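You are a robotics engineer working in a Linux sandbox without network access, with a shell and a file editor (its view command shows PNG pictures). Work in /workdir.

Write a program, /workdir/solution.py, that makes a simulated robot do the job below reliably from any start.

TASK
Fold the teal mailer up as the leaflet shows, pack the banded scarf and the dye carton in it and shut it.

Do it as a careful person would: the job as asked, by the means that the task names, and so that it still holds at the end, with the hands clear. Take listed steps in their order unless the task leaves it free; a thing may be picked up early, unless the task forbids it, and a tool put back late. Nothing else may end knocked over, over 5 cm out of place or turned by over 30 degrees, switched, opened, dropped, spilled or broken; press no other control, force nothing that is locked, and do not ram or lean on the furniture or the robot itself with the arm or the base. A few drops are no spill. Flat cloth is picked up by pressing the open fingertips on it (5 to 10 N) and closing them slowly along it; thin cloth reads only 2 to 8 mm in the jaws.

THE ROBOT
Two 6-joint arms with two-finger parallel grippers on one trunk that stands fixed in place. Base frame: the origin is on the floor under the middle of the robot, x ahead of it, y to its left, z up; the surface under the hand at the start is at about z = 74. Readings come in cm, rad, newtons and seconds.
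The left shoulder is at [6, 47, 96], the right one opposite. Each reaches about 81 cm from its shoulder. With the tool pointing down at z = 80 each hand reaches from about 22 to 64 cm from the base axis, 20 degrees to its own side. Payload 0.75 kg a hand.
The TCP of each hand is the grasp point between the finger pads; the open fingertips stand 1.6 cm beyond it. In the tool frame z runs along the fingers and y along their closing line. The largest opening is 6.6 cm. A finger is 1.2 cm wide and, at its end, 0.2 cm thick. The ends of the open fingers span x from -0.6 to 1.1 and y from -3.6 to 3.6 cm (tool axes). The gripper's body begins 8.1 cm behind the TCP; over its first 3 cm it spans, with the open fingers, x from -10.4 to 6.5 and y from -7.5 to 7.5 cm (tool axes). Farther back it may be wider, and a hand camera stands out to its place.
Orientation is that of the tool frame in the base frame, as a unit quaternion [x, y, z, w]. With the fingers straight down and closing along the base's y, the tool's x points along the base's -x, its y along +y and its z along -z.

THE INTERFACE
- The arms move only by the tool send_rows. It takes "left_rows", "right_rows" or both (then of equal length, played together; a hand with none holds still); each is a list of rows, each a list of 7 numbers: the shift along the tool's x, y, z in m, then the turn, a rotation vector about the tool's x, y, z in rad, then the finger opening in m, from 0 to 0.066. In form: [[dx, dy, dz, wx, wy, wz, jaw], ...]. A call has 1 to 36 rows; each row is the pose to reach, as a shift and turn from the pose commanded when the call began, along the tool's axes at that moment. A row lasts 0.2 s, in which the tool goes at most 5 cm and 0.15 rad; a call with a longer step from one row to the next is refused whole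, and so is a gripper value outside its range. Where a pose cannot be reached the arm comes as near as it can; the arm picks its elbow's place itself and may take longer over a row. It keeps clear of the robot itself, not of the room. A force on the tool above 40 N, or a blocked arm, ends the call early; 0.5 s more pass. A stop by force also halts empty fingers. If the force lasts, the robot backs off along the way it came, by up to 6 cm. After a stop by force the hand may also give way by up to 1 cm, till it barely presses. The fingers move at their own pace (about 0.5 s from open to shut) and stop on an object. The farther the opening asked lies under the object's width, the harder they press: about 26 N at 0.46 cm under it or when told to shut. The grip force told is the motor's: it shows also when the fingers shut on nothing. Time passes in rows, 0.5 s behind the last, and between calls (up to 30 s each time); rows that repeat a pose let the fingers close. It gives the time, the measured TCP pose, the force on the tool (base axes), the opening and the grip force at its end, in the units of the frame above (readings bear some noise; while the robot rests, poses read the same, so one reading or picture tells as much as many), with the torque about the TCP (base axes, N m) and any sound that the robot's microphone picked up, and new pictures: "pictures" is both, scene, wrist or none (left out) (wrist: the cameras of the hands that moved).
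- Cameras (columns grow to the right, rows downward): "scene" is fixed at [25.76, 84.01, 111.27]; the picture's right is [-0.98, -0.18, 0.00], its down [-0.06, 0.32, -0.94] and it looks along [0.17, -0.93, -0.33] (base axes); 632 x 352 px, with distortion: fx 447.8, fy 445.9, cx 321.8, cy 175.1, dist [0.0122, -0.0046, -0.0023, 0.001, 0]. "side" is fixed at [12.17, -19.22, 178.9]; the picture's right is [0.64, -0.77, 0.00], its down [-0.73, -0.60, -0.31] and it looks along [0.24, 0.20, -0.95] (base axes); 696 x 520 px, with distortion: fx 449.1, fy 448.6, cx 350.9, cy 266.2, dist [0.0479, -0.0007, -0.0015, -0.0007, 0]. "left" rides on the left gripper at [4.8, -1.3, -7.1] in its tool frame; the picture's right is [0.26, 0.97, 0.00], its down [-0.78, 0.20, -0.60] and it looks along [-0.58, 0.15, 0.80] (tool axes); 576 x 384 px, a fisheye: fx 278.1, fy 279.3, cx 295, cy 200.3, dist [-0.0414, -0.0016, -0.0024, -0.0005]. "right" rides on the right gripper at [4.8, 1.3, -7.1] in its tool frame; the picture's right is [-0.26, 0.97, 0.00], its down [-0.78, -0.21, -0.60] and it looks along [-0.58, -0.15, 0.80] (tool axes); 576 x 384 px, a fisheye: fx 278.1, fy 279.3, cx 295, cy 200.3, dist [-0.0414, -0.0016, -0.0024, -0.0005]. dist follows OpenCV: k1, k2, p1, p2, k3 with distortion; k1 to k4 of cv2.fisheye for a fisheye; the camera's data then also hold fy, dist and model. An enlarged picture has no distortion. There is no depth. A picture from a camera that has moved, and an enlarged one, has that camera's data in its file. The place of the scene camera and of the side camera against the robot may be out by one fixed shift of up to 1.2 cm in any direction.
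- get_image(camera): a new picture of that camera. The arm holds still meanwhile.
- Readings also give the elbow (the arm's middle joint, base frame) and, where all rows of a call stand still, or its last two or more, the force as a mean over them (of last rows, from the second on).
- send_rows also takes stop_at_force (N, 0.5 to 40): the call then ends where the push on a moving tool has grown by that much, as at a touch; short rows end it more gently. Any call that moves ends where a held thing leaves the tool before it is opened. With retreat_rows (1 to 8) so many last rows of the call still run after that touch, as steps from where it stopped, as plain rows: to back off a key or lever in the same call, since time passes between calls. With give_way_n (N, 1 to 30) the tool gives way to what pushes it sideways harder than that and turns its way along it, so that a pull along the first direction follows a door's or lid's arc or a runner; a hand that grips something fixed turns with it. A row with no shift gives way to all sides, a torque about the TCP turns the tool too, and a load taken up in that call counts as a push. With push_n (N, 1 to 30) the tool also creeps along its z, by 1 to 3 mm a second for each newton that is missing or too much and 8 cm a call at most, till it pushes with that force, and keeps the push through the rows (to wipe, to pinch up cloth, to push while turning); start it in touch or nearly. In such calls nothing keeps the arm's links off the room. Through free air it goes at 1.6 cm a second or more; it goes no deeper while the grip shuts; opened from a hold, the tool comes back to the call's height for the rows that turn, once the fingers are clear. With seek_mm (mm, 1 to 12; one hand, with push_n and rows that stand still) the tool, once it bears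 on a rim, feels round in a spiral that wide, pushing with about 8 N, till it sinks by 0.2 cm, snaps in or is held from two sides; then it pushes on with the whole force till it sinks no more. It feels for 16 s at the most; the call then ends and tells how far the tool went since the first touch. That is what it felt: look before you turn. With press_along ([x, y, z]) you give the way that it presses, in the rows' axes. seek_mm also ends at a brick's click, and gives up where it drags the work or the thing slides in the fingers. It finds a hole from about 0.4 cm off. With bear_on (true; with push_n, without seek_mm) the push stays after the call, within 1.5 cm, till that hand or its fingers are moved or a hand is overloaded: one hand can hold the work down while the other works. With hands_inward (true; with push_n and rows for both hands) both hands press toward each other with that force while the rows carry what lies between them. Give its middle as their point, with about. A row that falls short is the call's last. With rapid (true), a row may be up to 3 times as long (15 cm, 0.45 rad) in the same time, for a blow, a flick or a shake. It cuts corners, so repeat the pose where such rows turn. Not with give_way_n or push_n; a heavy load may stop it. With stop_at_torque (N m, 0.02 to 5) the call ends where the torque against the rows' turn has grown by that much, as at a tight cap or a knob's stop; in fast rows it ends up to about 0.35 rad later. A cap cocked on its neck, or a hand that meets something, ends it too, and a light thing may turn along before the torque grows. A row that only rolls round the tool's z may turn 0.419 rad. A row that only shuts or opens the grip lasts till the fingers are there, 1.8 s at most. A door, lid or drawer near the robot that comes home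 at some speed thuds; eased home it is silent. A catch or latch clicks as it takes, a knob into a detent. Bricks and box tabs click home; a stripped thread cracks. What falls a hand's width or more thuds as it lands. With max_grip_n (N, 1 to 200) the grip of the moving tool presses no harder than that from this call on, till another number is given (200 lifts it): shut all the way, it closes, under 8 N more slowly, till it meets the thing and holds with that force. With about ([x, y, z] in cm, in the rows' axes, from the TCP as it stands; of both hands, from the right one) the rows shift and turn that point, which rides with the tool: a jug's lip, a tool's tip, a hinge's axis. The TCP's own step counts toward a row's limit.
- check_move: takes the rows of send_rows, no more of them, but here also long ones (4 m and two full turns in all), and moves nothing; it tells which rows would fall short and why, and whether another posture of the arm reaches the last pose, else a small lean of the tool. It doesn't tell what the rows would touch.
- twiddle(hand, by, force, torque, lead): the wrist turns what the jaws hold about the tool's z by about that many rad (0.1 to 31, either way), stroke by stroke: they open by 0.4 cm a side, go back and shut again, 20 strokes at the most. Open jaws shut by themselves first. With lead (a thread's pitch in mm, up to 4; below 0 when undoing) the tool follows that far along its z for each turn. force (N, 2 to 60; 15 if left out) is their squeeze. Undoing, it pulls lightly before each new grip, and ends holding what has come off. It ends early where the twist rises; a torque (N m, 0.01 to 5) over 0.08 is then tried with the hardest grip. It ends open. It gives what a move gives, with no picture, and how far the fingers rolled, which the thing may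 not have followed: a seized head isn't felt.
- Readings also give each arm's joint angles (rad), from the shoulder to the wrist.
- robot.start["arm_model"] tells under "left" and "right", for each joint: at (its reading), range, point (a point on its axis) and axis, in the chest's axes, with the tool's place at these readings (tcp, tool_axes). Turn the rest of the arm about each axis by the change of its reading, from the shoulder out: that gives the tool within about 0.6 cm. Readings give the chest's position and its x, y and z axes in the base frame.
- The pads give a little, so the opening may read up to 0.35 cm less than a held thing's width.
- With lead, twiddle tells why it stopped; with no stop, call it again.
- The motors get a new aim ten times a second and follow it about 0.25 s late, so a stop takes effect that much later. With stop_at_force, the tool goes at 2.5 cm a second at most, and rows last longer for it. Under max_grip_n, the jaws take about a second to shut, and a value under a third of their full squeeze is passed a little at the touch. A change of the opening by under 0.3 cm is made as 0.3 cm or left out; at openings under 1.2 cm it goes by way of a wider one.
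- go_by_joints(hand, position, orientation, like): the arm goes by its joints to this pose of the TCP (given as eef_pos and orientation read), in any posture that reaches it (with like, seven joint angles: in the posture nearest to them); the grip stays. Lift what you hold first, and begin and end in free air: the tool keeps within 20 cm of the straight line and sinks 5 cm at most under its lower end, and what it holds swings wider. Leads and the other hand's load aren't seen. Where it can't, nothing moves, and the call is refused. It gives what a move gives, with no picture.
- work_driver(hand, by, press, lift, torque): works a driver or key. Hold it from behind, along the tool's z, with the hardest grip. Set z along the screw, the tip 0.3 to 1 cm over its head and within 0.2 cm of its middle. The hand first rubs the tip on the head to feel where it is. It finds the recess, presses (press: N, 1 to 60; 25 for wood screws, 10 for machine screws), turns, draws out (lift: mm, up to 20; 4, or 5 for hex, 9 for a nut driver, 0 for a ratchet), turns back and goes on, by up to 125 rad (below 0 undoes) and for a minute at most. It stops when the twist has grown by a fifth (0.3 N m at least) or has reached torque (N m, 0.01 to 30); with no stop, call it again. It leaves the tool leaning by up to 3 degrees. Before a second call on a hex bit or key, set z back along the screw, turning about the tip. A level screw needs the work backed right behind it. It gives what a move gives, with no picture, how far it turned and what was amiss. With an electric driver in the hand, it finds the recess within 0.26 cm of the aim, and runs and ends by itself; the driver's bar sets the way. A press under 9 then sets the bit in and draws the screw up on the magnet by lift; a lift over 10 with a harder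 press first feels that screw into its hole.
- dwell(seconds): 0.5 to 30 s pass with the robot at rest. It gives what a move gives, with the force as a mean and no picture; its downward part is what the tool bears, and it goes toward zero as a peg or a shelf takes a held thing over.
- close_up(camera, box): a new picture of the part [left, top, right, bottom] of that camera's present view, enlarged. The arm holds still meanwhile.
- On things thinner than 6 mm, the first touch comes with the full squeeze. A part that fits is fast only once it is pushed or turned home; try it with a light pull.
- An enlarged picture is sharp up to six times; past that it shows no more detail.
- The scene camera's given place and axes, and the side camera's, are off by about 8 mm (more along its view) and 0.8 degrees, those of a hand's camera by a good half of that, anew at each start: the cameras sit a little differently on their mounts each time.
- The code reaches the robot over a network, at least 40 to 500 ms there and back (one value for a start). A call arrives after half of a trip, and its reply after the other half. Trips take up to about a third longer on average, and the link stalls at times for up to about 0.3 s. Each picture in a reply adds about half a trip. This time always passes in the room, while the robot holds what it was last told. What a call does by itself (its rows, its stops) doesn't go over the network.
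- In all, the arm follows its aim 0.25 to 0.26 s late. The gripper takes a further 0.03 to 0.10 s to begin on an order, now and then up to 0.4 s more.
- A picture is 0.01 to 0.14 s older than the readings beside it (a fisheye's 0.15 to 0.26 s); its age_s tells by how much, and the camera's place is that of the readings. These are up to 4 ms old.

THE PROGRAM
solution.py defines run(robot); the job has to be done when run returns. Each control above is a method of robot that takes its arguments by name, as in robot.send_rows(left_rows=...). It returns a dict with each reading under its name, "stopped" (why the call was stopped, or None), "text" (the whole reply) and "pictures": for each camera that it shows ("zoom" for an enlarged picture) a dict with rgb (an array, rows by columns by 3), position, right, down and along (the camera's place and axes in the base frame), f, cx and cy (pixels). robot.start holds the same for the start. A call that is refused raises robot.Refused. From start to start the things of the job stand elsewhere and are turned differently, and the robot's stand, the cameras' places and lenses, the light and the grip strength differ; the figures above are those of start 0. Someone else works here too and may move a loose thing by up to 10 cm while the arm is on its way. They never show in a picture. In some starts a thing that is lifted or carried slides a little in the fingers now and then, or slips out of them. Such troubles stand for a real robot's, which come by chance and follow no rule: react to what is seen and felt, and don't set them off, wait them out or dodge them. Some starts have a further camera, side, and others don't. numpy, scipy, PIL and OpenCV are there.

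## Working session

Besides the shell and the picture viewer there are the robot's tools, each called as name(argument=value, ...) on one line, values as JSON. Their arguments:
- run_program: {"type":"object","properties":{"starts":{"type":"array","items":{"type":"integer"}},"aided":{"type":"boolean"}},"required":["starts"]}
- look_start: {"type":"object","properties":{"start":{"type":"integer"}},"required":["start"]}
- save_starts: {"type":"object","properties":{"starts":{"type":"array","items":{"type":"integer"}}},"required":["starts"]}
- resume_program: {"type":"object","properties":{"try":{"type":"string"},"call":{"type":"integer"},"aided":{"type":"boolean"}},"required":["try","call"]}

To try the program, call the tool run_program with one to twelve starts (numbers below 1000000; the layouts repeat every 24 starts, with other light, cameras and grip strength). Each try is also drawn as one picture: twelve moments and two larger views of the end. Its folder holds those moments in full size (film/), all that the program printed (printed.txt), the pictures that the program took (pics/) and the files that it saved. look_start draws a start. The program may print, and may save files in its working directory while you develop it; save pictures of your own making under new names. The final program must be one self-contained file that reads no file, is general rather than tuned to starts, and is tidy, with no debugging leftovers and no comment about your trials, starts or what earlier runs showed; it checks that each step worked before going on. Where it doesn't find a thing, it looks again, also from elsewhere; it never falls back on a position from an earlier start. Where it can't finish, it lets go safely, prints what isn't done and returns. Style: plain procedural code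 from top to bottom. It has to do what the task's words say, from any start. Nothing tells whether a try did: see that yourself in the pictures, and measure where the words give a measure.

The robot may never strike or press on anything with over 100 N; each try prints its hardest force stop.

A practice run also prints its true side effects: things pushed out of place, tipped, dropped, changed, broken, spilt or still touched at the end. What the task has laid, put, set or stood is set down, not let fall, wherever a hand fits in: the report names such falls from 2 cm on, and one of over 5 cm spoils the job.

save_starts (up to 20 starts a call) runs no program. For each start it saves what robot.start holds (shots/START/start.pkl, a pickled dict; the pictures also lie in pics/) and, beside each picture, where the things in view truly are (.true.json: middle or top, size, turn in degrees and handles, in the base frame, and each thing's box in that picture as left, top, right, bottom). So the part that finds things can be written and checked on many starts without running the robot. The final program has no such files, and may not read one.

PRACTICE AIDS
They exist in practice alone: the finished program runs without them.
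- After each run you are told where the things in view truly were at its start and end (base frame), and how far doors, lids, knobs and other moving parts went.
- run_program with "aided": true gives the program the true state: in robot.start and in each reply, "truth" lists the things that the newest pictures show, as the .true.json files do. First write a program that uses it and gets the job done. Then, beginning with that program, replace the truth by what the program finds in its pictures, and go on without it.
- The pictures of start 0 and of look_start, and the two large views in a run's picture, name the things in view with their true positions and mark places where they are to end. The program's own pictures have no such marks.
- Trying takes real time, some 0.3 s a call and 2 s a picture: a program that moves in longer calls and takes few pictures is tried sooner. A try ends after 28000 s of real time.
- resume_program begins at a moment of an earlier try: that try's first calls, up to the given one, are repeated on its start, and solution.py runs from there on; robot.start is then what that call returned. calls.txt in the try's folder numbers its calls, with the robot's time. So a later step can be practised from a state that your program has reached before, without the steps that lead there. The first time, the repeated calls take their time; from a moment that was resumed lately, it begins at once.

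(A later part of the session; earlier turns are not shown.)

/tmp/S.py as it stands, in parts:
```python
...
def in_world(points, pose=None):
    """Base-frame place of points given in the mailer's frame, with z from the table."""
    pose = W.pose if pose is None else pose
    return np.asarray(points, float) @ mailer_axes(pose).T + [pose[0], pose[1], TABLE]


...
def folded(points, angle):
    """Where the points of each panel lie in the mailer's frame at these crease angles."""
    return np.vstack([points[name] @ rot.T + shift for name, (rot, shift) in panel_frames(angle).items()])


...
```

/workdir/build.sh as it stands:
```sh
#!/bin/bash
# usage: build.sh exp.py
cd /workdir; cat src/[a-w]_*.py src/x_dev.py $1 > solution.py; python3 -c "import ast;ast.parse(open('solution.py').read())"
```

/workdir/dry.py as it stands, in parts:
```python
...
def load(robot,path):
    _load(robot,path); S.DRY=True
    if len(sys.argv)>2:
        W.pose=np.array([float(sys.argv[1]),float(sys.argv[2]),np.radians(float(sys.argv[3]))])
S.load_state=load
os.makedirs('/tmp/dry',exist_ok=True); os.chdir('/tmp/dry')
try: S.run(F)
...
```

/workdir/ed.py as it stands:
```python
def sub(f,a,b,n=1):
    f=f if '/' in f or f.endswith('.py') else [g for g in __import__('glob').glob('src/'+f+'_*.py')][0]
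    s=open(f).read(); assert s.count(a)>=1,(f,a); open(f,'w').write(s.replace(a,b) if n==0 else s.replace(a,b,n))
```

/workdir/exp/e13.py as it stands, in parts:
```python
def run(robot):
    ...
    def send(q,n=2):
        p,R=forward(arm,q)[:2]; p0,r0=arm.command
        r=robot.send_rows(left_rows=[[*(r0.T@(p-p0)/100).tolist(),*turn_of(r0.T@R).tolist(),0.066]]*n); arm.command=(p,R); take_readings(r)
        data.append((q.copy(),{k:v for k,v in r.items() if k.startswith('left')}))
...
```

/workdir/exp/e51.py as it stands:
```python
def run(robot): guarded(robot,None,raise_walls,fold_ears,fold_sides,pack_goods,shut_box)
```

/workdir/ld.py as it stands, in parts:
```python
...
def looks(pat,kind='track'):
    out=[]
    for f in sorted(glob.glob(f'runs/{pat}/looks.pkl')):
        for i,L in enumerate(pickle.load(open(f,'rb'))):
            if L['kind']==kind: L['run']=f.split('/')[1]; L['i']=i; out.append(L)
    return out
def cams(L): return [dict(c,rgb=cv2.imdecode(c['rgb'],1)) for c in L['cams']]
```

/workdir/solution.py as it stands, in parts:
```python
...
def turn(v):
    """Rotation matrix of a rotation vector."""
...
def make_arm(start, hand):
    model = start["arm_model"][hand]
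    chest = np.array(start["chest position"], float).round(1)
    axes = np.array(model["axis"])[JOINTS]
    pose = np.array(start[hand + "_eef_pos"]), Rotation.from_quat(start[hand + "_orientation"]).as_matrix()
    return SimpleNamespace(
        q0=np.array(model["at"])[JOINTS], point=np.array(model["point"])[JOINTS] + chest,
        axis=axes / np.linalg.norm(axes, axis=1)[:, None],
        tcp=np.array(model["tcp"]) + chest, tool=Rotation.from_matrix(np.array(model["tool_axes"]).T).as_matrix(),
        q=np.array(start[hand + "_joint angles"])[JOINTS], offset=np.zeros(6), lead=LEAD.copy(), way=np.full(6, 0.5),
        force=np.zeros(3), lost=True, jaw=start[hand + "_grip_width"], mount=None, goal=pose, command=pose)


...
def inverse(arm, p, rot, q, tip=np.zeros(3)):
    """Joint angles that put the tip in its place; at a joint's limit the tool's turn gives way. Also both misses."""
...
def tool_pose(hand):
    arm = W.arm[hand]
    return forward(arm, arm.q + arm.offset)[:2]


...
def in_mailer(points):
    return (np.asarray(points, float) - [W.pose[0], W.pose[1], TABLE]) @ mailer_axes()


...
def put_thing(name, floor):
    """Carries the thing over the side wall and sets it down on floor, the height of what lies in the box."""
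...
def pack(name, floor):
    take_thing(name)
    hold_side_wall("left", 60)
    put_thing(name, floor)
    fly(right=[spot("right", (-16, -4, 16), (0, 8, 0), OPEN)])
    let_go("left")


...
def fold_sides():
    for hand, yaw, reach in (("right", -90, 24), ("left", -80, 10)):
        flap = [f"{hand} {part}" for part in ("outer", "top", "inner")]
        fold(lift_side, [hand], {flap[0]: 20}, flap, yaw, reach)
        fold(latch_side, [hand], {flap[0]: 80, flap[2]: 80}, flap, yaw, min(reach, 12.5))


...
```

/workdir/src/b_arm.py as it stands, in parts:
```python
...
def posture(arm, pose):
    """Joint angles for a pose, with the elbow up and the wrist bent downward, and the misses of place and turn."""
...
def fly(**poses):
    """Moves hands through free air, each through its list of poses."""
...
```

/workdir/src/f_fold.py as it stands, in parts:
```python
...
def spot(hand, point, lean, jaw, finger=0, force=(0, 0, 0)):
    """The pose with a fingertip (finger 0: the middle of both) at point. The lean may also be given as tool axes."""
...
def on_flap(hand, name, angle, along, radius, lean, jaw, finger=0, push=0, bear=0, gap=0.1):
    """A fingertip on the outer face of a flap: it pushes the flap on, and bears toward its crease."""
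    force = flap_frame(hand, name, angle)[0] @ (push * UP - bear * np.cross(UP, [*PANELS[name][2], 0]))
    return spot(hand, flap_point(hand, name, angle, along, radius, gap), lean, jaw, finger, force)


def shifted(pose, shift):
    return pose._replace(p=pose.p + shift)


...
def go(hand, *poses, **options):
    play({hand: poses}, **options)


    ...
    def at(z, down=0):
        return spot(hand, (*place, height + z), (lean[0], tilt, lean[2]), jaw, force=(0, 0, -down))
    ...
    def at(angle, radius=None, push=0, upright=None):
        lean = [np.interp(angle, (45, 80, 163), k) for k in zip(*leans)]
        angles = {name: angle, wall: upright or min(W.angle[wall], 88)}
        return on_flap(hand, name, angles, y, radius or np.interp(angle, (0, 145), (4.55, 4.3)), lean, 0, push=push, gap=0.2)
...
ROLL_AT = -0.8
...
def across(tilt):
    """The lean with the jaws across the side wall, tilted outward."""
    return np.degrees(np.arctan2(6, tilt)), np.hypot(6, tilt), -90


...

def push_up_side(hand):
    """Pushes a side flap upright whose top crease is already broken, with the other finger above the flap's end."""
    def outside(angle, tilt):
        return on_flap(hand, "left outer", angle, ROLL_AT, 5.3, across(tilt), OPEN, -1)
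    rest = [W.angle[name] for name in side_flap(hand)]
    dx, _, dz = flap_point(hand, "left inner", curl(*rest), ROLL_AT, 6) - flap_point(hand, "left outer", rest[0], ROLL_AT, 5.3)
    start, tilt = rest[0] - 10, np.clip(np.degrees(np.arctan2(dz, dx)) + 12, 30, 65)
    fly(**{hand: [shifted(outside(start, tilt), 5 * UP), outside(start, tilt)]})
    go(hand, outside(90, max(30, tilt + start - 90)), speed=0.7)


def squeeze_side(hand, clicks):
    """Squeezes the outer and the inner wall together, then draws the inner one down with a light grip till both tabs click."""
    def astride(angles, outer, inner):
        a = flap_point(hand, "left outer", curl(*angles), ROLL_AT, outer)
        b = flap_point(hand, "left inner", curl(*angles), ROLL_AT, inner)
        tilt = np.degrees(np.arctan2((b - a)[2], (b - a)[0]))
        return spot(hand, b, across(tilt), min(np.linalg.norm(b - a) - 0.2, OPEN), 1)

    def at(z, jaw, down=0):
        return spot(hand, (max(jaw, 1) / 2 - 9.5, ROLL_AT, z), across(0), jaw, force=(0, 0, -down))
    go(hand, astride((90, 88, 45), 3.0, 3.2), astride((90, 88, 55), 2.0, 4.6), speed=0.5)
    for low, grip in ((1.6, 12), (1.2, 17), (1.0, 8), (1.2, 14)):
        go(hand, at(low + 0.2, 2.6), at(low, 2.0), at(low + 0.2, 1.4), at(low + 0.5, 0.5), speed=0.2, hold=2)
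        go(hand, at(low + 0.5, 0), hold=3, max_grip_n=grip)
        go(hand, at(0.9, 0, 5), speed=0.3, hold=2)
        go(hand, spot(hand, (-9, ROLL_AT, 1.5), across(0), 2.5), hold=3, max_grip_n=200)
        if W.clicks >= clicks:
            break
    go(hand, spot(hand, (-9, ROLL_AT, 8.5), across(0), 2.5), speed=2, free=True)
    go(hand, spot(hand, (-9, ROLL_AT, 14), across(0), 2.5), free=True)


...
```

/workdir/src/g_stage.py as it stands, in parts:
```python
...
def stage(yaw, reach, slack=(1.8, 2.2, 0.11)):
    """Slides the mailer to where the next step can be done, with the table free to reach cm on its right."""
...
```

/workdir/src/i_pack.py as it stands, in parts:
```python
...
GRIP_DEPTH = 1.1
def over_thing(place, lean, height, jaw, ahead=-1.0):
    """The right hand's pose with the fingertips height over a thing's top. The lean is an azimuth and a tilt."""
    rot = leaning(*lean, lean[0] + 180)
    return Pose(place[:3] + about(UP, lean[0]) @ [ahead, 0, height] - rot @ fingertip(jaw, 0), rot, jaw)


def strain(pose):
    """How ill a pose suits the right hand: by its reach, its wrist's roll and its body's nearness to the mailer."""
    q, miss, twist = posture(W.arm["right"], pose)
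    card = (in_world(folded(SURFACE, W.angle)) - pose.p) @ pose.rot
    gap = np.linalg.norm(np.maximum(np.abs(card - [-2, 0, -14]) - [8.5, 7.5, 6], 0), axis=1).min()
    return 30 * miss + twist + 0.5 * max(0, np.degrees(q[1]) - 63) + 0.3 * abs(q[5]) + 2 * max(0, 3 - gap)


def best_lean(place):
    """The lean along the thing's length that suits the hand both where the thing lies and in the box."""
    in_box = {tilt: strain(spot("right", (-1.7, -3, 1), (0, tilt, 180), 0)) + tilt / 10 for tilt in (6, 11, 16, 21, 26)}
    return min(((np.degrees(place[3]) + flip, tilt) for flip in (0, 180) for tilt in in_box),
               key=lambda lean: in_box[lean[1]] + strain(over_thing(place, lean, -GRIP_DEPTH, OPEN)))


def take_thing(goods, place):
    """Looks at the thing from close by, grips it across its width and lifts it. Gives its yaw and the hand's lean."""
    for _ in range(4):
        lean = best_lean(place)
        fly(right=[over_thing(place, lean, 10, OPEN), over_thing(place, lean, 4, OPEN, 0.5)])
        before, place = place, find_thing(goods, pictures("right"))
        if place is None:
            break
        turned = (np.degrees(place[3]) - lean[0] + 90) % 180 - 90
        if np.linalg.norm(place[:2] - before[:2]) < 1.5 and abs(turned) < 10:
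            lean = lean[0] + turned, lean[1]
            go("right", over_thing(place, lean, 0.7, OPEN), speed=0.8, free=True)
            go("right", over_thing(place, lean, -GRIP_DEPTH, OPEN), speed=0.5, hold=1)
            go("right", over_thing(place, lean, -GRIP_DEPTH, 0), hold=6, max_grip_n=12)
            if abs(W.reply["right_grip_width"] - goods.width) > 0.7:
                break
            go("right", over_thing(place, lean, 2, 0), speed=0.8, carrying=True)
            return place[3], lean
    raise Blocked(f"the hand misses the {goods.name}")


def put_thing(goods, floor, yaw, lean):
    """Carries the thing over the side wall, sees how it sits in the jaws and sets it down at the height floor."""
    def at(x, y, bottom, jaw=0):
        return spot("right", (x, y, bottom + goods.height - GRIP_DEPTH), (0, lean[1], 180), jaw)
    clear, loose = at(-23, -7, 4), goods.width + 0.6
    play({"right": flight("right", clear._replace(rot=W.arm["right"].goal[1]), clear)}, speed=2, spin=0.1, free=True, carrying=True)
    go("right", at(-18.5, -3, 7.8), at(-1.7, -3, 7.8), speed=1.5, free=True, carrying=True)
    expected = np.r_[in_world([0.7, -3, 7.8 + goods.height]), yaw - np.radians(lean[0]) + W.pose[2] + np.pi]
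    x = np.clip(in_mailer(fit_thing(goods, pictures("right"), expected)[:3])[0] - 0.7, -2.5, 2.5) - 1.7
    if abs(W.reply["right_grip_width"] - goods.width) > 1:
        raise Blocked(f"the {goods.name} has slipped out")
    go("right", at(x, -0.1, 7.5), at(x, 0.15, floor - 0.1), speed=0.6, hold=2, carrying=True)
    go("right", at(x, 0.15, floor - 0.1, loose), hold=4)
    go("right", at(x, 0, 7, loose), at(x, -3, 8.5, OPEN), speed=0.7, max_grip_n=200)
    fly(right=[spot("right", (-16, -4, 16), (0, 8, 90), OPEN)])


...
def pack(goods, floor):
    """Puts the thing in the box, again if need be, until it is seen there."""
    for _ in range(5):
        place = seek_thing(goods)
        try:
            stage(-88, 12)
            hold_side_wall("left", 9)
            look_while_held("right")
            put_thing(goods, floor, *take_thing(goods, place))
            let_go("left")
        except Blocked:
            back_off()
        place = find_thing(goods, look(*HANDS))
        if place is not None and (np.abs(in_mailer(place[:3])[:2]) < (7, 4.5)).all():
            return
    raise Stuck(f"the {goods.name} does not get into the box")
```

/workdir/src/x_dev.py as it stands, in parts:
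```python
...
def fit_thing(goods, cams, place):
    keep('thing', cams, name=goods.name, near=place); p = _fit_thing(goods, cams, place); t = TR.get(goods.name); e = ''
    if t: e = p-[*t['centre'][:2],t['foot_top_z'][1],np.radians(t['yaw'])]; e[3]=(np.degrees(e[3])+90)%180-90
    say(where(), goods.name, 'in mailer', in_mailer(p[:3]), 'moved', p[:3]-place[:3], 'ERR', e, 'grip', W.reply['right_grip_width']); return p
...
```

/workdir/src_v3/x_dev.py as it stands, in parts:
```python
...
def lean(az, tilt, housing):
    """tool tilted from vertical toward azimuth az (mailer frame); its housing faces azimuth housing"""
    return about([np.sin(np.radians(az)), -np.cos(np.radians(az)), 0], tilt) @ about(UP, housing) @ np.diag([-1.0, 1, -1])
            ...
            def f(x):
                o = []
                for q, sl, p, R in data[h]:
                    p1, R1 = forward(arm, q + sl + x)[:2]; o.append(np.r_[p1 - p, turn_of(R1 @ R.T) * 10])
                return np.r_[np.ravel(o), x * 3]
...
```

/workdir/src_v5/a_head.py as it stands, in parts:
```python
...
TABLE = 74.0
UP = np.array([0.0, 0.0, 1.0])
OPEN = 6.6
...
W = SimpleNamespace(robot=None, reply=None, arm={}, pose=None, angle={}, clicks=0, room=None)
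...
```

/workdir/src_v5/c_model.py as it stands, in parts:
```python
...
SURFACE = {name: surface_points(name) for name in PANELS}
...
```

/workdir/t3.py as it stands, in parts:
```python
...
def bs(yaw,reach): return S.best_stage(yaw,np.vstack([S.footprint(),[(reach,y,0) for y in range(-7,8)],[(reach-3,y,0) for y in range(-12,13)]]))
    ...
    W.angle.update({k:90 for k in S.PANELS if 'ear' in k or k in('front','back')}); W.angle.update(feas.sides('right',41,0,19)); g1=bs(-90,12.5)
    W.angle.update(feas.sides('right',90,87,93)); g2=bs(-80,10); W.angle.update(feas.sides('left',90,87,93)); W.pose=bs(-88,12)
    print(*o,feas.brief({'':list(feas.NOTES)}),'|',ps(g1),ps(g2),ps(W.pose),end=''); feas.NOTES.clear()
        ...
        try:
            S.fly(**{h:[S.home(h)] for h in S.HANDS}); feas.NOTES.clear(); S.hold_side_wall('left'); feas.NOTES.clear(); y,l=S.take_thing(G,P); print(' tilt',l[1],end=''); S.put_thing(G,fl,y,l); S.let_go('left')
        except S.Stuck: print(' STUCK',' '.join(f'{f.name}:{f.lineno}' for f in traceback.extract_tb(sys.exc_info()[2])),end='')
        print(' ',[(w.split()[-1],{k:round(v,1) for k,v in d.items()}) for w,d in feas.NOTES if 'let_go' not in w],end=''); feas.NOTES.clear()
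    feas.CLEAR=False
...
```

View /workdir/pics/things.png

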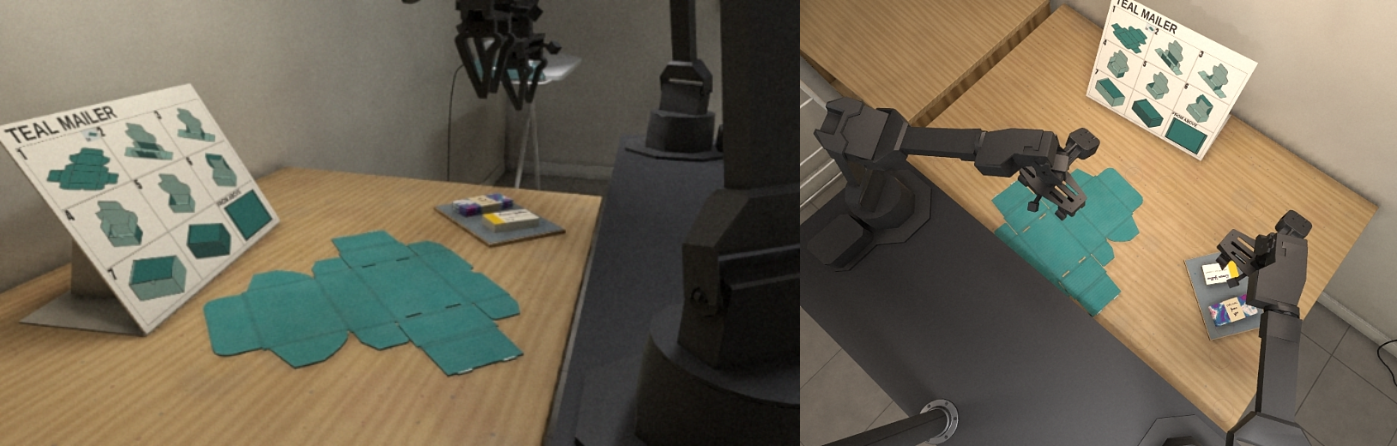

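```bash
cd /workdir && python3 - <<'E'
from ed import sub
s=open('src/f_fold.py').read()
i,j=s.index('def push_up_side(hand):'),s.index('def squeeze_side(hand, clicks):')
s=s[:i]+'''def push_up_side(hand):
    """Pushes a side flap upright whose top crease is already broken, with the flap's end between the open fingers."""
    def outside(angle):
        return on_flap(hand, "left outer", angle, ROLL_AT, 5.3, across(25), OPEN, -1)
    start = outside(W.angle[hand + " outer"] - 4)
    fly(**{hand: [shifted(start, 8 * UP)]})
    go(hand, start, outside(70), outside(90), speed=0.7)


'''+s[j:]
s=s.replace('go(hand, start, outside(70), outside(90), speed=0.7)','go(hand, start, outside(90), speed=0.7)')
open('src/f_fold.py','w').write(s)
s=open('src/i_pack.py').read()
i,j=s.index('def strain(pose):'),s.index('def take_thing(')
s=s[:i]+'''def strain(pose):
    """How ill a pose suits the right arm's joints."""
    q, miss, twist = posture(W.arm["right"], pose)
    return 30 * miss + 0.4 * twist + 0.5 * max(0, np.degrees(q[1]) - 63) + 0.3 * abs(q[5])


def nearness(pose):
    """How far the hand's body comes too near to the mailer, or to the robot's own bench."""
    card = (in_world(folded(SURFACE, W.angle)) - pose.p) @ pose.rot
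    gap = np.linalg.norm(np.maximum(np.abs(card - [-2, 0, -14]) - [8.5, 7.5, 6], 0), axis=1).min()
    x, _, z = pose.p + pose.rot @ [-10.4, 0, -9]
    return max(0, 3 - gap) + max(0, min(21 - x, TABLE + 12 - z))


def best_lean(place):
    """The lean along the thing's length that suits the hand both where the thing lies and in the box."""
    in_box = {tilt: strain(spot("right", (-1.7, 0, 1), (0, tilt, 180), 0)) + tilt / 10 for tilt in (11, 16, 21, 26)}

    def cost(lean):
        pose = over_thing(place, lean, -GRIP_DEPTH, OPEN)
        return in_box[lean[1]] + 2 * strain(pose) + 2 * nearness(pose)
    return min(((np.degrees(place[3]) + flip, tilt) for flip in (0, 180) for tilt in in_box), key=cost)


'''+s[j:]
s=s.replace('at(-23, -7, 4)','at(-26, -3.5, 4)').replace('stage(-88, 12)','stage(-88, 14.5)')
open('src/i_pack.py','w').write(s)
sub('t3.py','bs(-88,12)','bs(-88,14.5)'); sub('t3.py','round(v,1)','float(round(v,1))')
sub('t3.py',"for k,v in d.items()}) for w,d in feas.NOTES if 'let_go' not in w]","for k,v in d.items() if not(k[2:6]=='rail' and v>0.5)}) for w,d in feas.NOTES if 'let_go' not in w and any(not(k[2:6]=='rail' and v>0.5) for k,v in d.items())]")
E
python3 feas.py 36.5 6 -80 ls2 ls3 ls4; (python3 t3.py 0 1 2 3 4 5 6 7 8 9 10 11 > o1.txt &  python3 t3.py 12 13 14 15 16 17 18 19 20 21 22 23 > o2.txt; wait); cat o1.txt o2.txt | sed 's/^\([0-9]*\) .*| /\1 /' | sed 's/_thing:1//g'
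```

```text
ls2 | latch_side:1118 squeeze_side:1092 :: l HAND 3.7
ls3 | latch_side:1118 squeeze_side:1092 :: l HAND 3.7
ls3 | latch_side:1118 squeeze_side:1098 :: l f-/li -0.1, l f+/li 0.0
ls4 | latch_side:1118 squeeze_side:1092 :: l HAND 3.7
ls4 | latch_side:1118 squeeze_side:1098 :: l f-/li -0.1
time 157
0 (36.5,6.0,-90) (36.5,6.0,-80) (36.5,6.0,-88) tilt 21  [('put462', {'r twist': 5.3}), ('put469', {'r twist': 5.6})] tilt 21  [('put462', {'r twist': 5.2}), ('put469', {'r twist': 5.6})]
1 (36.5,6.0,-90) (36.5,6.0,-80) (36.5,6.0,-88) tilt 26  [] tilt 21  [('put462', {'r twist': 5.2}), ('put469', {'r twist': 5.6})]
2 (36.5,6.0,-90) (36.5,6.0,-80) (36.5,6.0,-88) tilt 21  [('put462', {'r twist': 5.3}), ('put469', {'r twist': 5.6})] tilt 21  [('put462', {'r twist': 5.2}), ('put469', {'r twist': 5.6})]
3 (36.5,6.0,-90) (36.5,6.0,-80) (36.5,6.0,-88) tilt 26  [] tilt 21  [('put462', {'r twist': 5.2}), ('put469', {'r twist': 5.5})]
4 (36.5,11.0,-90) (36.5,9.0,-80) (36.5,13.0,-88) tilt 26  [('put462', {'r twist': 8.4}), ('put467', {'r twist': 4.5}), ('put468', {'r twist': 4.5}), ('put469', {'r twist': 8.7})] tilt 26  [('take446', {'r housing/bench': 2.4}), ('take447', {'r tilt': 2.5, 'r housing/bench': 1.9}), ('take448', {'r tilt': 2.5, 'r housing/bench': 1.9}), ('take451', {'r housing/bench': 2.0}), ('put462', {'r twist': 8.3}), ('put467', {'r twist': 5.1}), ('put468', {'r twist': 5.1}), ('put469', {'r twist': 8.7})]
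5 (36.5,6.0,-90) (36.5,6.0,-80) (36.5,6.0,-88) tilt 21  [('put462', {'r twist': 5.3}), ('put469', {'r twist': 5.6})] tilt 21  [('put462', {'r twist': 5.2}), ('put469', {'r twist': 5.5})]
6 (36.5,6.0,-90) (36.5,6.0,-80) (36.5,6.0,-88) tilt 21  [('put462', {'r twist': 5.3}), ('put469', {'r twist': 5.6})] tilt 21  [('put462', {'r twist': 5.2}), ('put469', {'r twist': 5.5})]
7 (36.5,6.0,-90) (36.5,6.0,-80) (36.5,6.0,-88) tilt 21  [('put462', {'r twist': 5.3}), ('put469', {'r twist': 5.6})] tilt 21  [('put462', {'r twist': 5.2}), ('put469', {'r twist': 5.5})]
8 (36.5,6.0,-90) (36.5,6.0,-80) (36.5,6.0,-88) tilt 21  [('put462', {'r twist': 5.3}), ('put469', {'r twist': 5.6})] tilt 21  [('put462', {'r twist': 5.2}), ('put469', {'r twist': 5.5})]
9 (36.5,7.0,-90) (36.5,6.0,-80) (36.5,8.0,-88) tilt 26  [] tilt 26  []
10 (36.5,6.0,-90) (36.5,6.0,-80) (36.5,6.0,-88) tilt 21  [('put462', {'r twist': 5.3}), ('put469', {'r twist': 5.6})] tilt 21  [('put462', {'r twist': 5.2}), ('put469', {'r twist': 5.6})]
11 (36.5,11.0,-90) (36.5,7.0,-80) (36.5,12.0,-88) tilt 26  [('put462', {'r twist': 7.1}), ('put467', {'r twist': 3.0}), ('put468', {'r twist': 3.0}), ('put469', {'r twist': 7.5})] tilt 26  [('put462', {'r twist': 7.1}), ('put467', {'r twist': 3.7}), ('put468', {'r twist': 3.7}), ('put469', {'r twist': 7.4})]
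12 (36.5,6.0,-90) (36.5,6.0,-80) (36.5,6.0,-88) tilt 21  [('put462', {'r twist': 5.3}), ('put469', {'r twist': 5.6})] tilt 21  [('put462', {'r twist': 5.3}), ('put469', {'r twist': 5.6})]
13 (36.5,6.0,-90) (36.5,6.0,-80) (36.5,6.0,-88) tilt 21  [('put462', {'r twist': 5.3}), ('put469', {'r twist': 5.6})] tilt 21  [('put462', {'r twist': 5.2}), ('put469', {'r twist': 5.5})]
14 (36.5,6.0,-90) (36.5,6.0,-80) (36.5,6.0,-88) tilt 21  [('put462', {'r twist': 5.3}), ('put469', {'r twist': 5.6})] tilt 21  [('put462', {'r twist': 5.2}), ('put469', {'r twist': 5.6})]
15 (36.5,6.0,-90) (36.5,6.0,-80) (36.5,6.0,-88) tilt 21  [('put462', {'r twist': 5.3}), ('put469', {'r twist': 5.6})] tilt 21  [('put462', {'r twist': 5.3}), ('put469', {'r twist': 5.6})]
16 (36.5,11.0,-90) (36.5,8.0,-80) (36.5,13.0,-88) tilt 26  [('put462', {'r twist': 8.4}), ('put467', {'r twist': 4.5}), ('put468', {'r twist': 4.5}), ('put469', {'r twist': 8.7})] tilt 26  [('put462', {'r twist': 8.4}), ('put467', {'r twist': 5.2}), ('put468', {'r twist': 5.2}), ('put469', {'r twist': 8.7})]
17 (36.5,6.0,-90) (36.5,6.0,-80) (36.5,6.0,-88) tilt 26  [] tilt 21  [('put462', {'r twist': 5.2}), ('put469', {'r twist': 5.6})]
18 (36.5,6.0,-90) (36.5,6.0,-80) (36.5,6.0,-88) tilt 21  [('put462', {'r twist': 5.3}), ('put469', {'r twist': 5.6})] tilt 21  [('put462', {'r twist': 5.2}), ('put469', {'r twist': 5.6})]
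19 (36.5,6.0,-90) (36.5,6.0,-80) (36.5,6.0,-88) tilt 21  [('put462', {'r twist': 5.3}), ('put469', {'r twist': 5.6})] tilt 21  [('put462', {'r twist': 5.2}), ('put469', {'r twist': 5.6})]
20 (36.5,6.0,-90) (36.5,6.0,-80) (36.5,6.0,-88) tilt 21  [('put462', {'r twist': 5.3}), ('put469', {'r twist': 5.6})] tilt 21  [('put462', {'r twist': 5.3}), ('put469', {'r twist': 5.6})]
21 (36.5,6.0,-90) (36.5,6.0,-80) (36.5,6.0,-88) tilt 21  [('put462', {'r twist': 5.3}), ('put469', {'r twist': 5.6})] tilt 21  [('put462', {'r twist': 5.3}), ('put469', {'r twist': 5.6})]
22 (36.5,6.0,-90) (36.5,6.0,-80) (36.5,6.0,-88) tilt 21  [('put462', {'r twist': 5.3}), ('put469', {'r twist': 5.6})] tilt 21  [('put462', {'r twist': 5.2}), ('put469', {'r twist': 5.5})]
23 (36.5,6.0,-90) (36.5,6.0,-80) (36.5,6.0,-88) tilt 26  [] tilt 26  []
```

```bash
cd /workdir && python3 - <<'E'
from ed import sub
sub('i','''Gives its yaw and the hand's lean."""''','''Gives how it sits in the hand."""''')
sub('i','''            go("right", over_thing(place, lean, 2, 0), speed=0.8, carrying=True)
            return place[3], lean
''','''            p, rot = W.arm["right"].goal
            go("right", over_thing(place, lean, 2, 0), speed=0.8, carrying=True)
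            return (place[:3] - p) @ rot, turn(place[3] * UP)[:, 0] @ rot, lean[1]
''')
sub('i','def put_thing(goods, floor, yaw, lean):','def put_thing(goods, floor, middle, axis, tilt):')
sub('i','(0, lean[1], 180), jaw)','(0, tilt, 180), jaw)')
sub('i','''    expected = np.r_[in_world([0.7, -3, 7.8 + goods.height]), yaw - np.radians(lean[0]) + W.pose[2] + np.pi]
    x = np.clip(in_mailer(fit_thing(goods, pictures("right"), expected)[:3])[0] - 0.7, -2.5, 2.5) - 1.7
''','''    cams, (p, rot) = pictures("right"), tool_pose("right")
    place = fit_thing(goods, cams, np.r_[p + rot @ middle, np.arctan2(*(rot @ axis)[1::-1])])
    x = np.clip(in_mailer(place[:3])[0] - 0.7, -2.5, 2.5) - 1.7
''')
sub('t3.py',"y,l=S.take_thing(G,P); print(' tilt',l[1],end=''); S.put_thing(G,fl,y,l)","l=S.take_thing(G,P); print(' tilt',l[2],end=''); S.put_thing(G,fl,*l)")
E
./build.sh exp/e51.py; cat > smoke.py <<'E'
"""offline smoke test of the late stages: fake robot, saved pictures"""
import types,pickle,numpy as np,os,ld,sys
from scipy.spatial.transform import Rotation
S=types.ModuleType('S'); exec(compile(open('solution.py').read(),'solution.py','exec'),S.__dict__); W=S.W
LL=pickle.load(open('runs/072_start7/looks.pkl','rb'))
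vars(W).update(pickle.load(open('runs/072_start7/fold_sides.state','rb'))); R0=dict(W.reply); N=[0]
class Fake:
    def rep(s):
        r=dict(R0,stopped=None,text='',pictures={}); N[0]+=1; r['clock']=N[0]
        for h,a in W.arm.items():
            q=S.inverse(a,*a.goal,a.q+a.offset)[0]-a.offset; r[h+'_joint angles']=np.insert(q,2,0).tolist(); r[h+'_grip_width']=a.jaw or 5.2
        if N[0]==FAIL: r['stopped']='stopped in row 1 (right hand): force'
        return r
    def send_rows(s,**k):
        for key in('left_rows','right_rows'): assert len(k.get(key,[0]))<=36
        return s.rep()
    def go_by_joints(s,**k): return s.rep()
    dwell=go_by_joints
W.robot=Fake(); FAIL=int(sys.argv[1])
import traceback
def pictures(*hands):
    w=[f.name for f in traceback.extract_stack()]
    i=0 if 'survey' in w else 34 if 'take_thing' in w or 'put_thing' in w else 35
    c=ld.cams(LL[i]); return c[:2] if i==0 else c[-len(hands):]
S.pictures=pictures
os.makedirs('/tmp/dry',exist_ok=True); os.chdir('/tmp/dry'); open('log.txt','w')
S.pack(S.SCARF,0.3); print(open('log.txt').read()); print(N)
E
python3 smoke.py 0; python3 smoke.py 22
```

```text
[2] pack/seek_thing/find_thing banded scarf in mailer [32.45 -1.34  2.66] moved [-0.26  0.04  0.16] ERR  grip 6.6
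[2] slide (36.2,6.5,-80) > (36.5,6.0,-88) goal (36.5,6.0,-88)
[11] pack/stage (36.5,5.8,-87) lbe=90
[15] pack/look_while_held (36.6,6.0,-88) 
[16] pack/take_thing/find_thing banded scarf in mailer [32.19  2.48  2.63] moved [-0.19  0.19  0.13] ERR  grip 6.6
[22] pack/put_thing banded scarf in mailer [ 2.55 -0.31  9.71] moved [ 2.87 -1.72  0.  ] ERR  grip 5.2
[29] pack (36.5,5.8,-87) 
[29] pack/find_thing banded scarf in mailer [ 0.74 -0.42  2.07] moved [-0.14  0.04 -0.43] ERR  grip 6.6

[29]
[2] pack/seek_thing/find_thing banded scarf in mailer [32.45 -1.34  2.66] moved [-0.26  0.04  0.16] ERR  grip 6.6
[2] slide (36.2,6.5,-80) > (36.5,6.0,-88) goal (36.5,6.0,-88)
[11] pack/stage (36.5,5.8,-87) lbe=90
[15] pack/look_while_held (36.6,6.0,-88) 
[16] pack/take_thing/find_thing banded scarf in mailer [32.19  2.48  2.63] moved [-0.19  0.19  0.13] ERR  grip 6.6
[22] BLOCKED stopped in row 1 (right hand): force ['put_thing:1463', 'go:818', 'play:237']
[32] pack (36.5,5.8,-87) 
[32] pack/find_thing banded scarf in mailer [ 0.74 -0.42  2.07] moved [-0.14  0.04 -0.43] ERR  grip 6.6

[32]
```

run_program(starts=[24,25,26,27,28,29,30,31,32,33,34,35])

```text
start 24: the program ran to its end; ended at 674 s after 245 calls; force stops 0; side effects: none; picture: runs/073_start24/film.png
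truly, at the start (base frame, cm): teal mailer middle [26.8, 10.2, 74.1], turned -98.0 degrees; banded scarf middle [43.2, -38.2, 75.8], turned 147.0 degrees; teal mailer inside top [27.2, 10.2, 74.3], turned -98.0 degrees; dye carton middle [49.1, -30.1, 75.8], turned 138.0 degrees; teal mailer back wall middle [35.5, 9.0, 74.1], turned to -0.0 degrees (shut 90.0, open 0.0); teal mailer left back ear middle [37.0, 20.3, 74.1], turned to 0.0 degrees (shut 90.0, open 0.0); teal mailer lid middle [44.0, 7.7, 74.1], turned to -0.0 degrees (shut 90.0, open 0.0); teal mailer left outer wall middle [28.6, 22.6, 74.1], turned to -0.0 degrees (shut 90.0, open 0.0); teal mailer right back ear middle [33.7, -2.4, 74.1], turned to 0.0 degrees (shut 90.0, open 0.0); teal mailer left lid wing middle [45.6, 18.1, 74.1], turned to 0.0 degrees (shut 90.0, open 0.0); goods board middle [46.1, -34.2, 74.4], turned 143.0 degrees; teal mailer right lid wing middle [42.5, -2.7, 74.1], turned to 0.0 degrees (shut 90.0, open 0.0); teal mailer right outer wall middle [24.9, -2.1, 74.1], turned to -0.0 degrees (shut 90.0, open 0.0); teal mailer left wall top middle [29.1, 26.1, 74.1], turned to 0.0 degrees (shut 90.0, open 0.0); teal mailer front wall middle [18.1, 11.5, 74.1], turned to 0.0 degrees (shut 90.0, open 0.0); teal mailer tuck flap middle [52.2, 6.5, 74.1], turned to -0.0 degrees (shut 90.0, open 0.0)
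truly, at the end (base frame, cm): teal mailer middle [38.0, 7.0, 74.2], turned -94.0 degrees; banded scarf middle [43.2, -38.2, 75.8], turned 147.0 degrees; teal mailer inside top [38.4, 6.9, 74.3], turned -94.0 degrees; dye carton middle [49.1, -30.1, 75.8], turned 138.0 degrees; teal mailer right lid wing middle [44.4, -4.1, 85.9], turned to 0.0 degrees (shut 90.0, open 0.0); teal mailer left lid wing middle [46.0, 16.9, 85.9], turned to -0.5 degrees (shut 90.0, open 0.0); teal mailer right front ear middle [34.0, -1.5, 77.3], turned to 96.7 degrees (shut 90.0, open 0.0); teal mailer right back ear middle [40.9, -1.9, 77.5], turned to 97.5 degrees (shut 90.0, open 0.0); teal mailer left front ear middle [35.3, 15.8, 77.3], turned to 100.0 degrees (shut 90.0, open 0.0); teal mailer left back ear middle [42.2, 15.3, 77.5], turned to 99.4 degrees (shut 90.0, open 0.0); teal mailer right wall top middle [36.8, -9.0, 74.2], turned to -0.2 degrees (shut 90.0, open 0.0); teal mailer right inner wall middle [36.5, -12.4, 74.2], turned to 0.2 degrees (shut 90.0, open 0.0); teal mailer tuck flap middle [46.2, 6.3, 94.0], turned to -0.0 degrees (shut 90.0, open 0.0); teal mailer left inner wall middle [39.4, 26.3, 74.1], turned to 0.5 degrees (shut 90.0, open 0.0); teal mailer left wall top middle [39.2, 22.9, 74.2], turned to -0.5 degrees (shut 90.0, open 0.0); teal mailer right outer wall middle [37.1, -5.5, 74.2], turned to 0.1 degrees (shut 90.0, open 0.0)
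truly, parts that move: teal mailer back wall turns from 90 (shut) to 0 (open) degrees: -0 at the start, -0 to 100.9 on the way, 91.8 at the end; teal mailer left back ear turns from 90 (shut) to 0 (open) degrees: 0 at the start, -11.6 to 166.7 on the way, 99.4 at the end; teal mailer lid turns from 90 (shut) to 0 (open) degrees: -0 at the start, -0.2 to 0.6 on the way, 0.3 at the end; teal mailer left outer wall turns from 90 (shut) to 0 (open) degrees: -0 at the start, -0.3 to 0.3 on the way, -0 at the end; teal mailer right back ear turns from 90 (shut) to 0 (open) degrees: 0 at the start, -10.7 to 163.6 on the way, 97.5 at the end; teal mailer left lid wing turns from 90 (shut) to 0 (open) degrees: 0 at the start, -0.7 to 0.1 on the way, -0.5 at the end; teal mailer right lid wing turns from 90 (shut) to 0 (open) degrees: 0 at the start, 0 to 0.1 on the way, 0 at the end; teal mailer right outer wall turns from 90 (shut) to 0 (open) degrees: -0 at the start, -0 to 0.6 on the way, 0.1 at the end
ERR 673.3 the back panel does not stay folded

start 25: the program ran to its end; ended at 928 s after 332 calls; force stops 3, the hardest at 40 N; side effects: none; picture: runs/073_start25/film.png
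truly, at the start (base frame, cm): teal mailer middle [31.9, 18.0, 74.1], turned -95.0 degrees; banded scarf middle [44.2, -24.2, 75.8], turned 74.0 degrees; teal mailer inside top [32.3, 18.0, 74.3], turned -95.0 degrees; dye carton middle [53.6, -27.6, 75.8], turned 65.0 degrees; teal mailer back wall middle [40.7, 17.3, 74.1], turned to -0.0 degrees (shut 90.0, open 0.0); teal mailer front wall middle [23.2, 18.7, 74.1], turned to 0.0 degrees (shut 90.0, open 0.0); teal mailer right outer wall middle [30.9, 5.6, 74.1], turned to -0.0 degrees (shut 90.0, open 0.0); teal mailer right back ear middle [39.6, 5.9, 74.1], turned to 0.0 degrees (shut 90.0, open 0.0); teal mailer right front ear middle [22.3, 7.3, 74.1], turned to -0.0 degrees (shut 90.0, open 0.0); teal mailer right wall top middle [30.6, 2.1, 74.1], turned to 0.0 degrees (shut 90.0, open 0.0); teal mailer left outer wall middle [32.9, 30.5, 74.1], turned to -0.0 degrees (shut 90.0, open 0.0); teal mailer left back ear middle [41.5, 28.8, 74.1], turned to 0.0 degrees (shut 90.0, open 0.0); teal mailer right inner wall middle [30.3, -1.3, 74.1], turned to 0.0 degrees (shut 90.0, open 0.0); teal mailer left front ear middle [24.2, 30.2, 74.1], turned to -0.0 degrees (shut 90.0, open 0.0); teal mailer lid middle [49.3, 16.6, 74.1], turned to -0.0 degrees (shut 90.0, open 0.0); teal mailer left wall top middle [33.2, 34.0, 74.1], turned to 0.0 degrees (shut 90.0, open 0.0)
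truly, at the end (base frame, cm): teal mailer middle [38.2, 5.5, 74.1], turned -86.0 degrees; banded scarf middle [44.2, -24.2, 75.8], turned 74.0 degrees; teal mailer inside top [38.6, 5.5, 74.3], turned -86.0 degrees; dye carton middle [53.6, -27.6, 75.8], turned 65.0 degrees; teal mailer right inner wall middle [39.1, -5.7, 82.3], turned to 0.3 degrees (shut 90.0, open 0.0); teal mailer left lid wing middle [44.8, 16.5, 85.8], turned to -0.1 degrees (shut 90.0, open 0.0); teal mailer right lid wing middle [46.5, -4.4, 85.8], turned to 0.0 degrees (shut 90.0, open 0.0); teal mailer right wall top middle [39.2, -7.5, 79.4], turned to 70.8 degrees (shut 90.0, open 0.0); teal mailer right outer wall middle [39.1, -5.8, 76.6], turned to 51.6 degrees (shut 90.0, open 0.0); teal mailer right front ear middle [35.6, -3.4, 77.3], turned to 97.5 degrees (shut 90.0, open 0.0); teal mailer left front ear middle [34.2, 13.8, 77.3], turned to 97.8 degrees (shut 90.0, open 0.0); teal mailer left back ear middle [41.2, 14.3, 77.5], turned to 99.2 degrees (shut 90.0, open 0.0); teal mailer right back ear middle [42.6, -2.8, 77.5], turned to 99.7 degrees (shut 90.0, open 0.0); teal mailer left inner wall middle [36.7, 24.8, 74.2], turned to 0.5 degrees (shut 90.0, open 0.0); teal mailer left wall top middle [37.0, 21.4, 74.2], turned to -0.6 degrees (shut 90.0, open 0.0); teal mailer left outer wall middle [37.3, 17.9, 74.2], turned to 0.5 degrees (shut 90.0, open 0.0)
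truly, parts that move: teal mailer back wall turns from 90 (shut) to 0 (open) degrees: -0 at the start, -0 to 98.3 on the way, 81.3 at the end; teal mailer front wall turns from 90 (shut) to 0 (open) degrees: 0 at the start, 0 to 146.1 on the way, 87.2 at the end; teal mailer right outer wall turns from 90 (shut) to 0 (open) degrees: -0 at the start, -0.1 to 91 on the way, 51.6 at the end; teal mailer right back ear turns from 90 (shut) to 0 (open) degrees: 0 at the start, -13.2 to 166.8 on the way, 99.7 at the end; teal mailer right front ear turns from 90 (shut) to 0 (open) degrees: -0 at the start, -22.3 to 163.2 on the way, 97.5 at the end; teal mailer right wall top turns from 90 (shut) to 0 (open) degrees: 0 at the start, -1.5 to 109.5 on the way, 70.8 at the end; teal mailer left outer wall turns from 90 (shut) to 0 (open) degrees: -0 at the start, -0.3 to 0.6 on the way, 0.5 at the end; teal mailer left back ear turns from 90 (shut) to 0 (open) degrees: 0 at the start, -14.3 to 166.6 on the way, 99.2 at the end
ERR 927.1 the right outer panel does not stay folded

start 26: the program ran to its end; ended at 1236 s after 455 calls; force stops 0; side effects: none; picture: runs/073_start26/film.png
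truly, at the start (base frame, cm): teal mailer middle [32.7, 5.9, 74.1], turned -85.0 degrees; banded scarf middle [54.1, -32.5, 75.8], turned -104.0 degrees; teal mailer inside top [33.1, 5.9, 74.3], turned -85.0 degrees; dye carton middle [44.6, -29.4, 75.8], turned -113.0 degrees; teal mailer right inner wall middle [34.4, -13.5, 74.1], turned to 0.0 degrees (shut 90.0, open 0.0); teal mailer back wall middle [41.5, 6.6, 74.1], turned to -0.0 degrees (shut 90.0, open 0.0); teal mailer right wall top middle [34.1, -10.1, 74.1], turned to 0.0 degrees (shut 90.0, open 0.0); teal mailer front wall middle [24.0, 5.1, 74.1], turned to 0.0 degrees (shut 90.0, open 0.0); teal mailer right outer wall middle [33.8, -6.6, 74.1], turned to -0.0 degrees (shut 90.0, open 0.0); teal mailer right back ear middle [42.4, -4.8, 74.1], turned to 0.0 degrees (shut 90.0, open 0.0); goods board middle [49.3, -31.0, 74.4], turned -108.0 degrees; teal mailer left outer wall middle [31.6, 18.3, 74.1], turned to -0.0 degrees (shut 90.0, open 0.0); teal mailer left back ear middle [40.3, 18.1, 74.1], turned to 0.0 degrees (shut 90.0, open 0.0); teal mailer lid middle [50.1, 7.4, 74.1], turned to -0.0 degrees (shut 90.0, open 0.0); teal mailer right front ear middle [25.1, -6.4, 74.1], turned to -0.0 degrees (shut 90.0, open 0.0); teal mailer left front ear middle [23.0, 16.5, 74.1], turned to -0.0 degrees (shut 90.0, open 0.0)
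truly, at the end (base frame, cm): teal mailer middle [36.1, 6.0, 74.1], turned -87.0 degrees; banded scarf middle [37.3, 6.4, 75.2], turned 91.0 degrees; dye carton middle [35.8, 6.1, 77.1], turned 87.0 degrees; teal mailer left wall top middle [35.7, 15.0, 80.5], turned to 83.7 degrees (shut 90.0, open 0.0); teal mailer right wall top middle [36.6, -3.0, 80.5], turned to 78.9 degrees (shut 90.0, open 0.0); teal mailer left outer wall middle [35.6, 15.3, 77.3], turned to 89.6 degrees (shut 90.0, open 0.0); teal mailer left lid wing middle [35.8, 14.2, 77.9], turned to 89.1 degrees (shut 90.0, open 0.0); teal mailer right outer wall middle [36.6, -3.4, 77.3], turned to 89.7 degrees (shut 90.0, open 0.0); teal mailer left inner wall middle [35.7, 14.6, 77.4], turned to 95.6 degrees (shut 90.0, open 0.0); teal mailer right lid wing middle [36.7, -2.2, 77.9], turned to 90.7 degrees (shut 90.0, open 0.0); teal mailer left front ear middle [32.5, 14.8, 77.2], turned to 89.9 degrees (shut 90.0, open 0.0); teal mailer right inner wall middle [36.6, -2.6, 77.5], turned to 100.3 degrees (shut 90.0, open 0.0); teal mailer right front ear middle [33.4, -3.2, 77.2], turned to 89.8 degrees (shut 90.0, open 0.0); teal mailer left back ear middle [38.7, 15.1, 77.1], turned to 89.6 degrees (shut 90.0, open 0.0); teal mailer right back ear middle [39.7, -2.8, 77.1], turned to 89.9 degrees (shut 90.0, open 0.0); teal mailer lid middle [36.2, 6.0, 80.2], turned to 91.4 degrees (shut 90.0, open 0.0)
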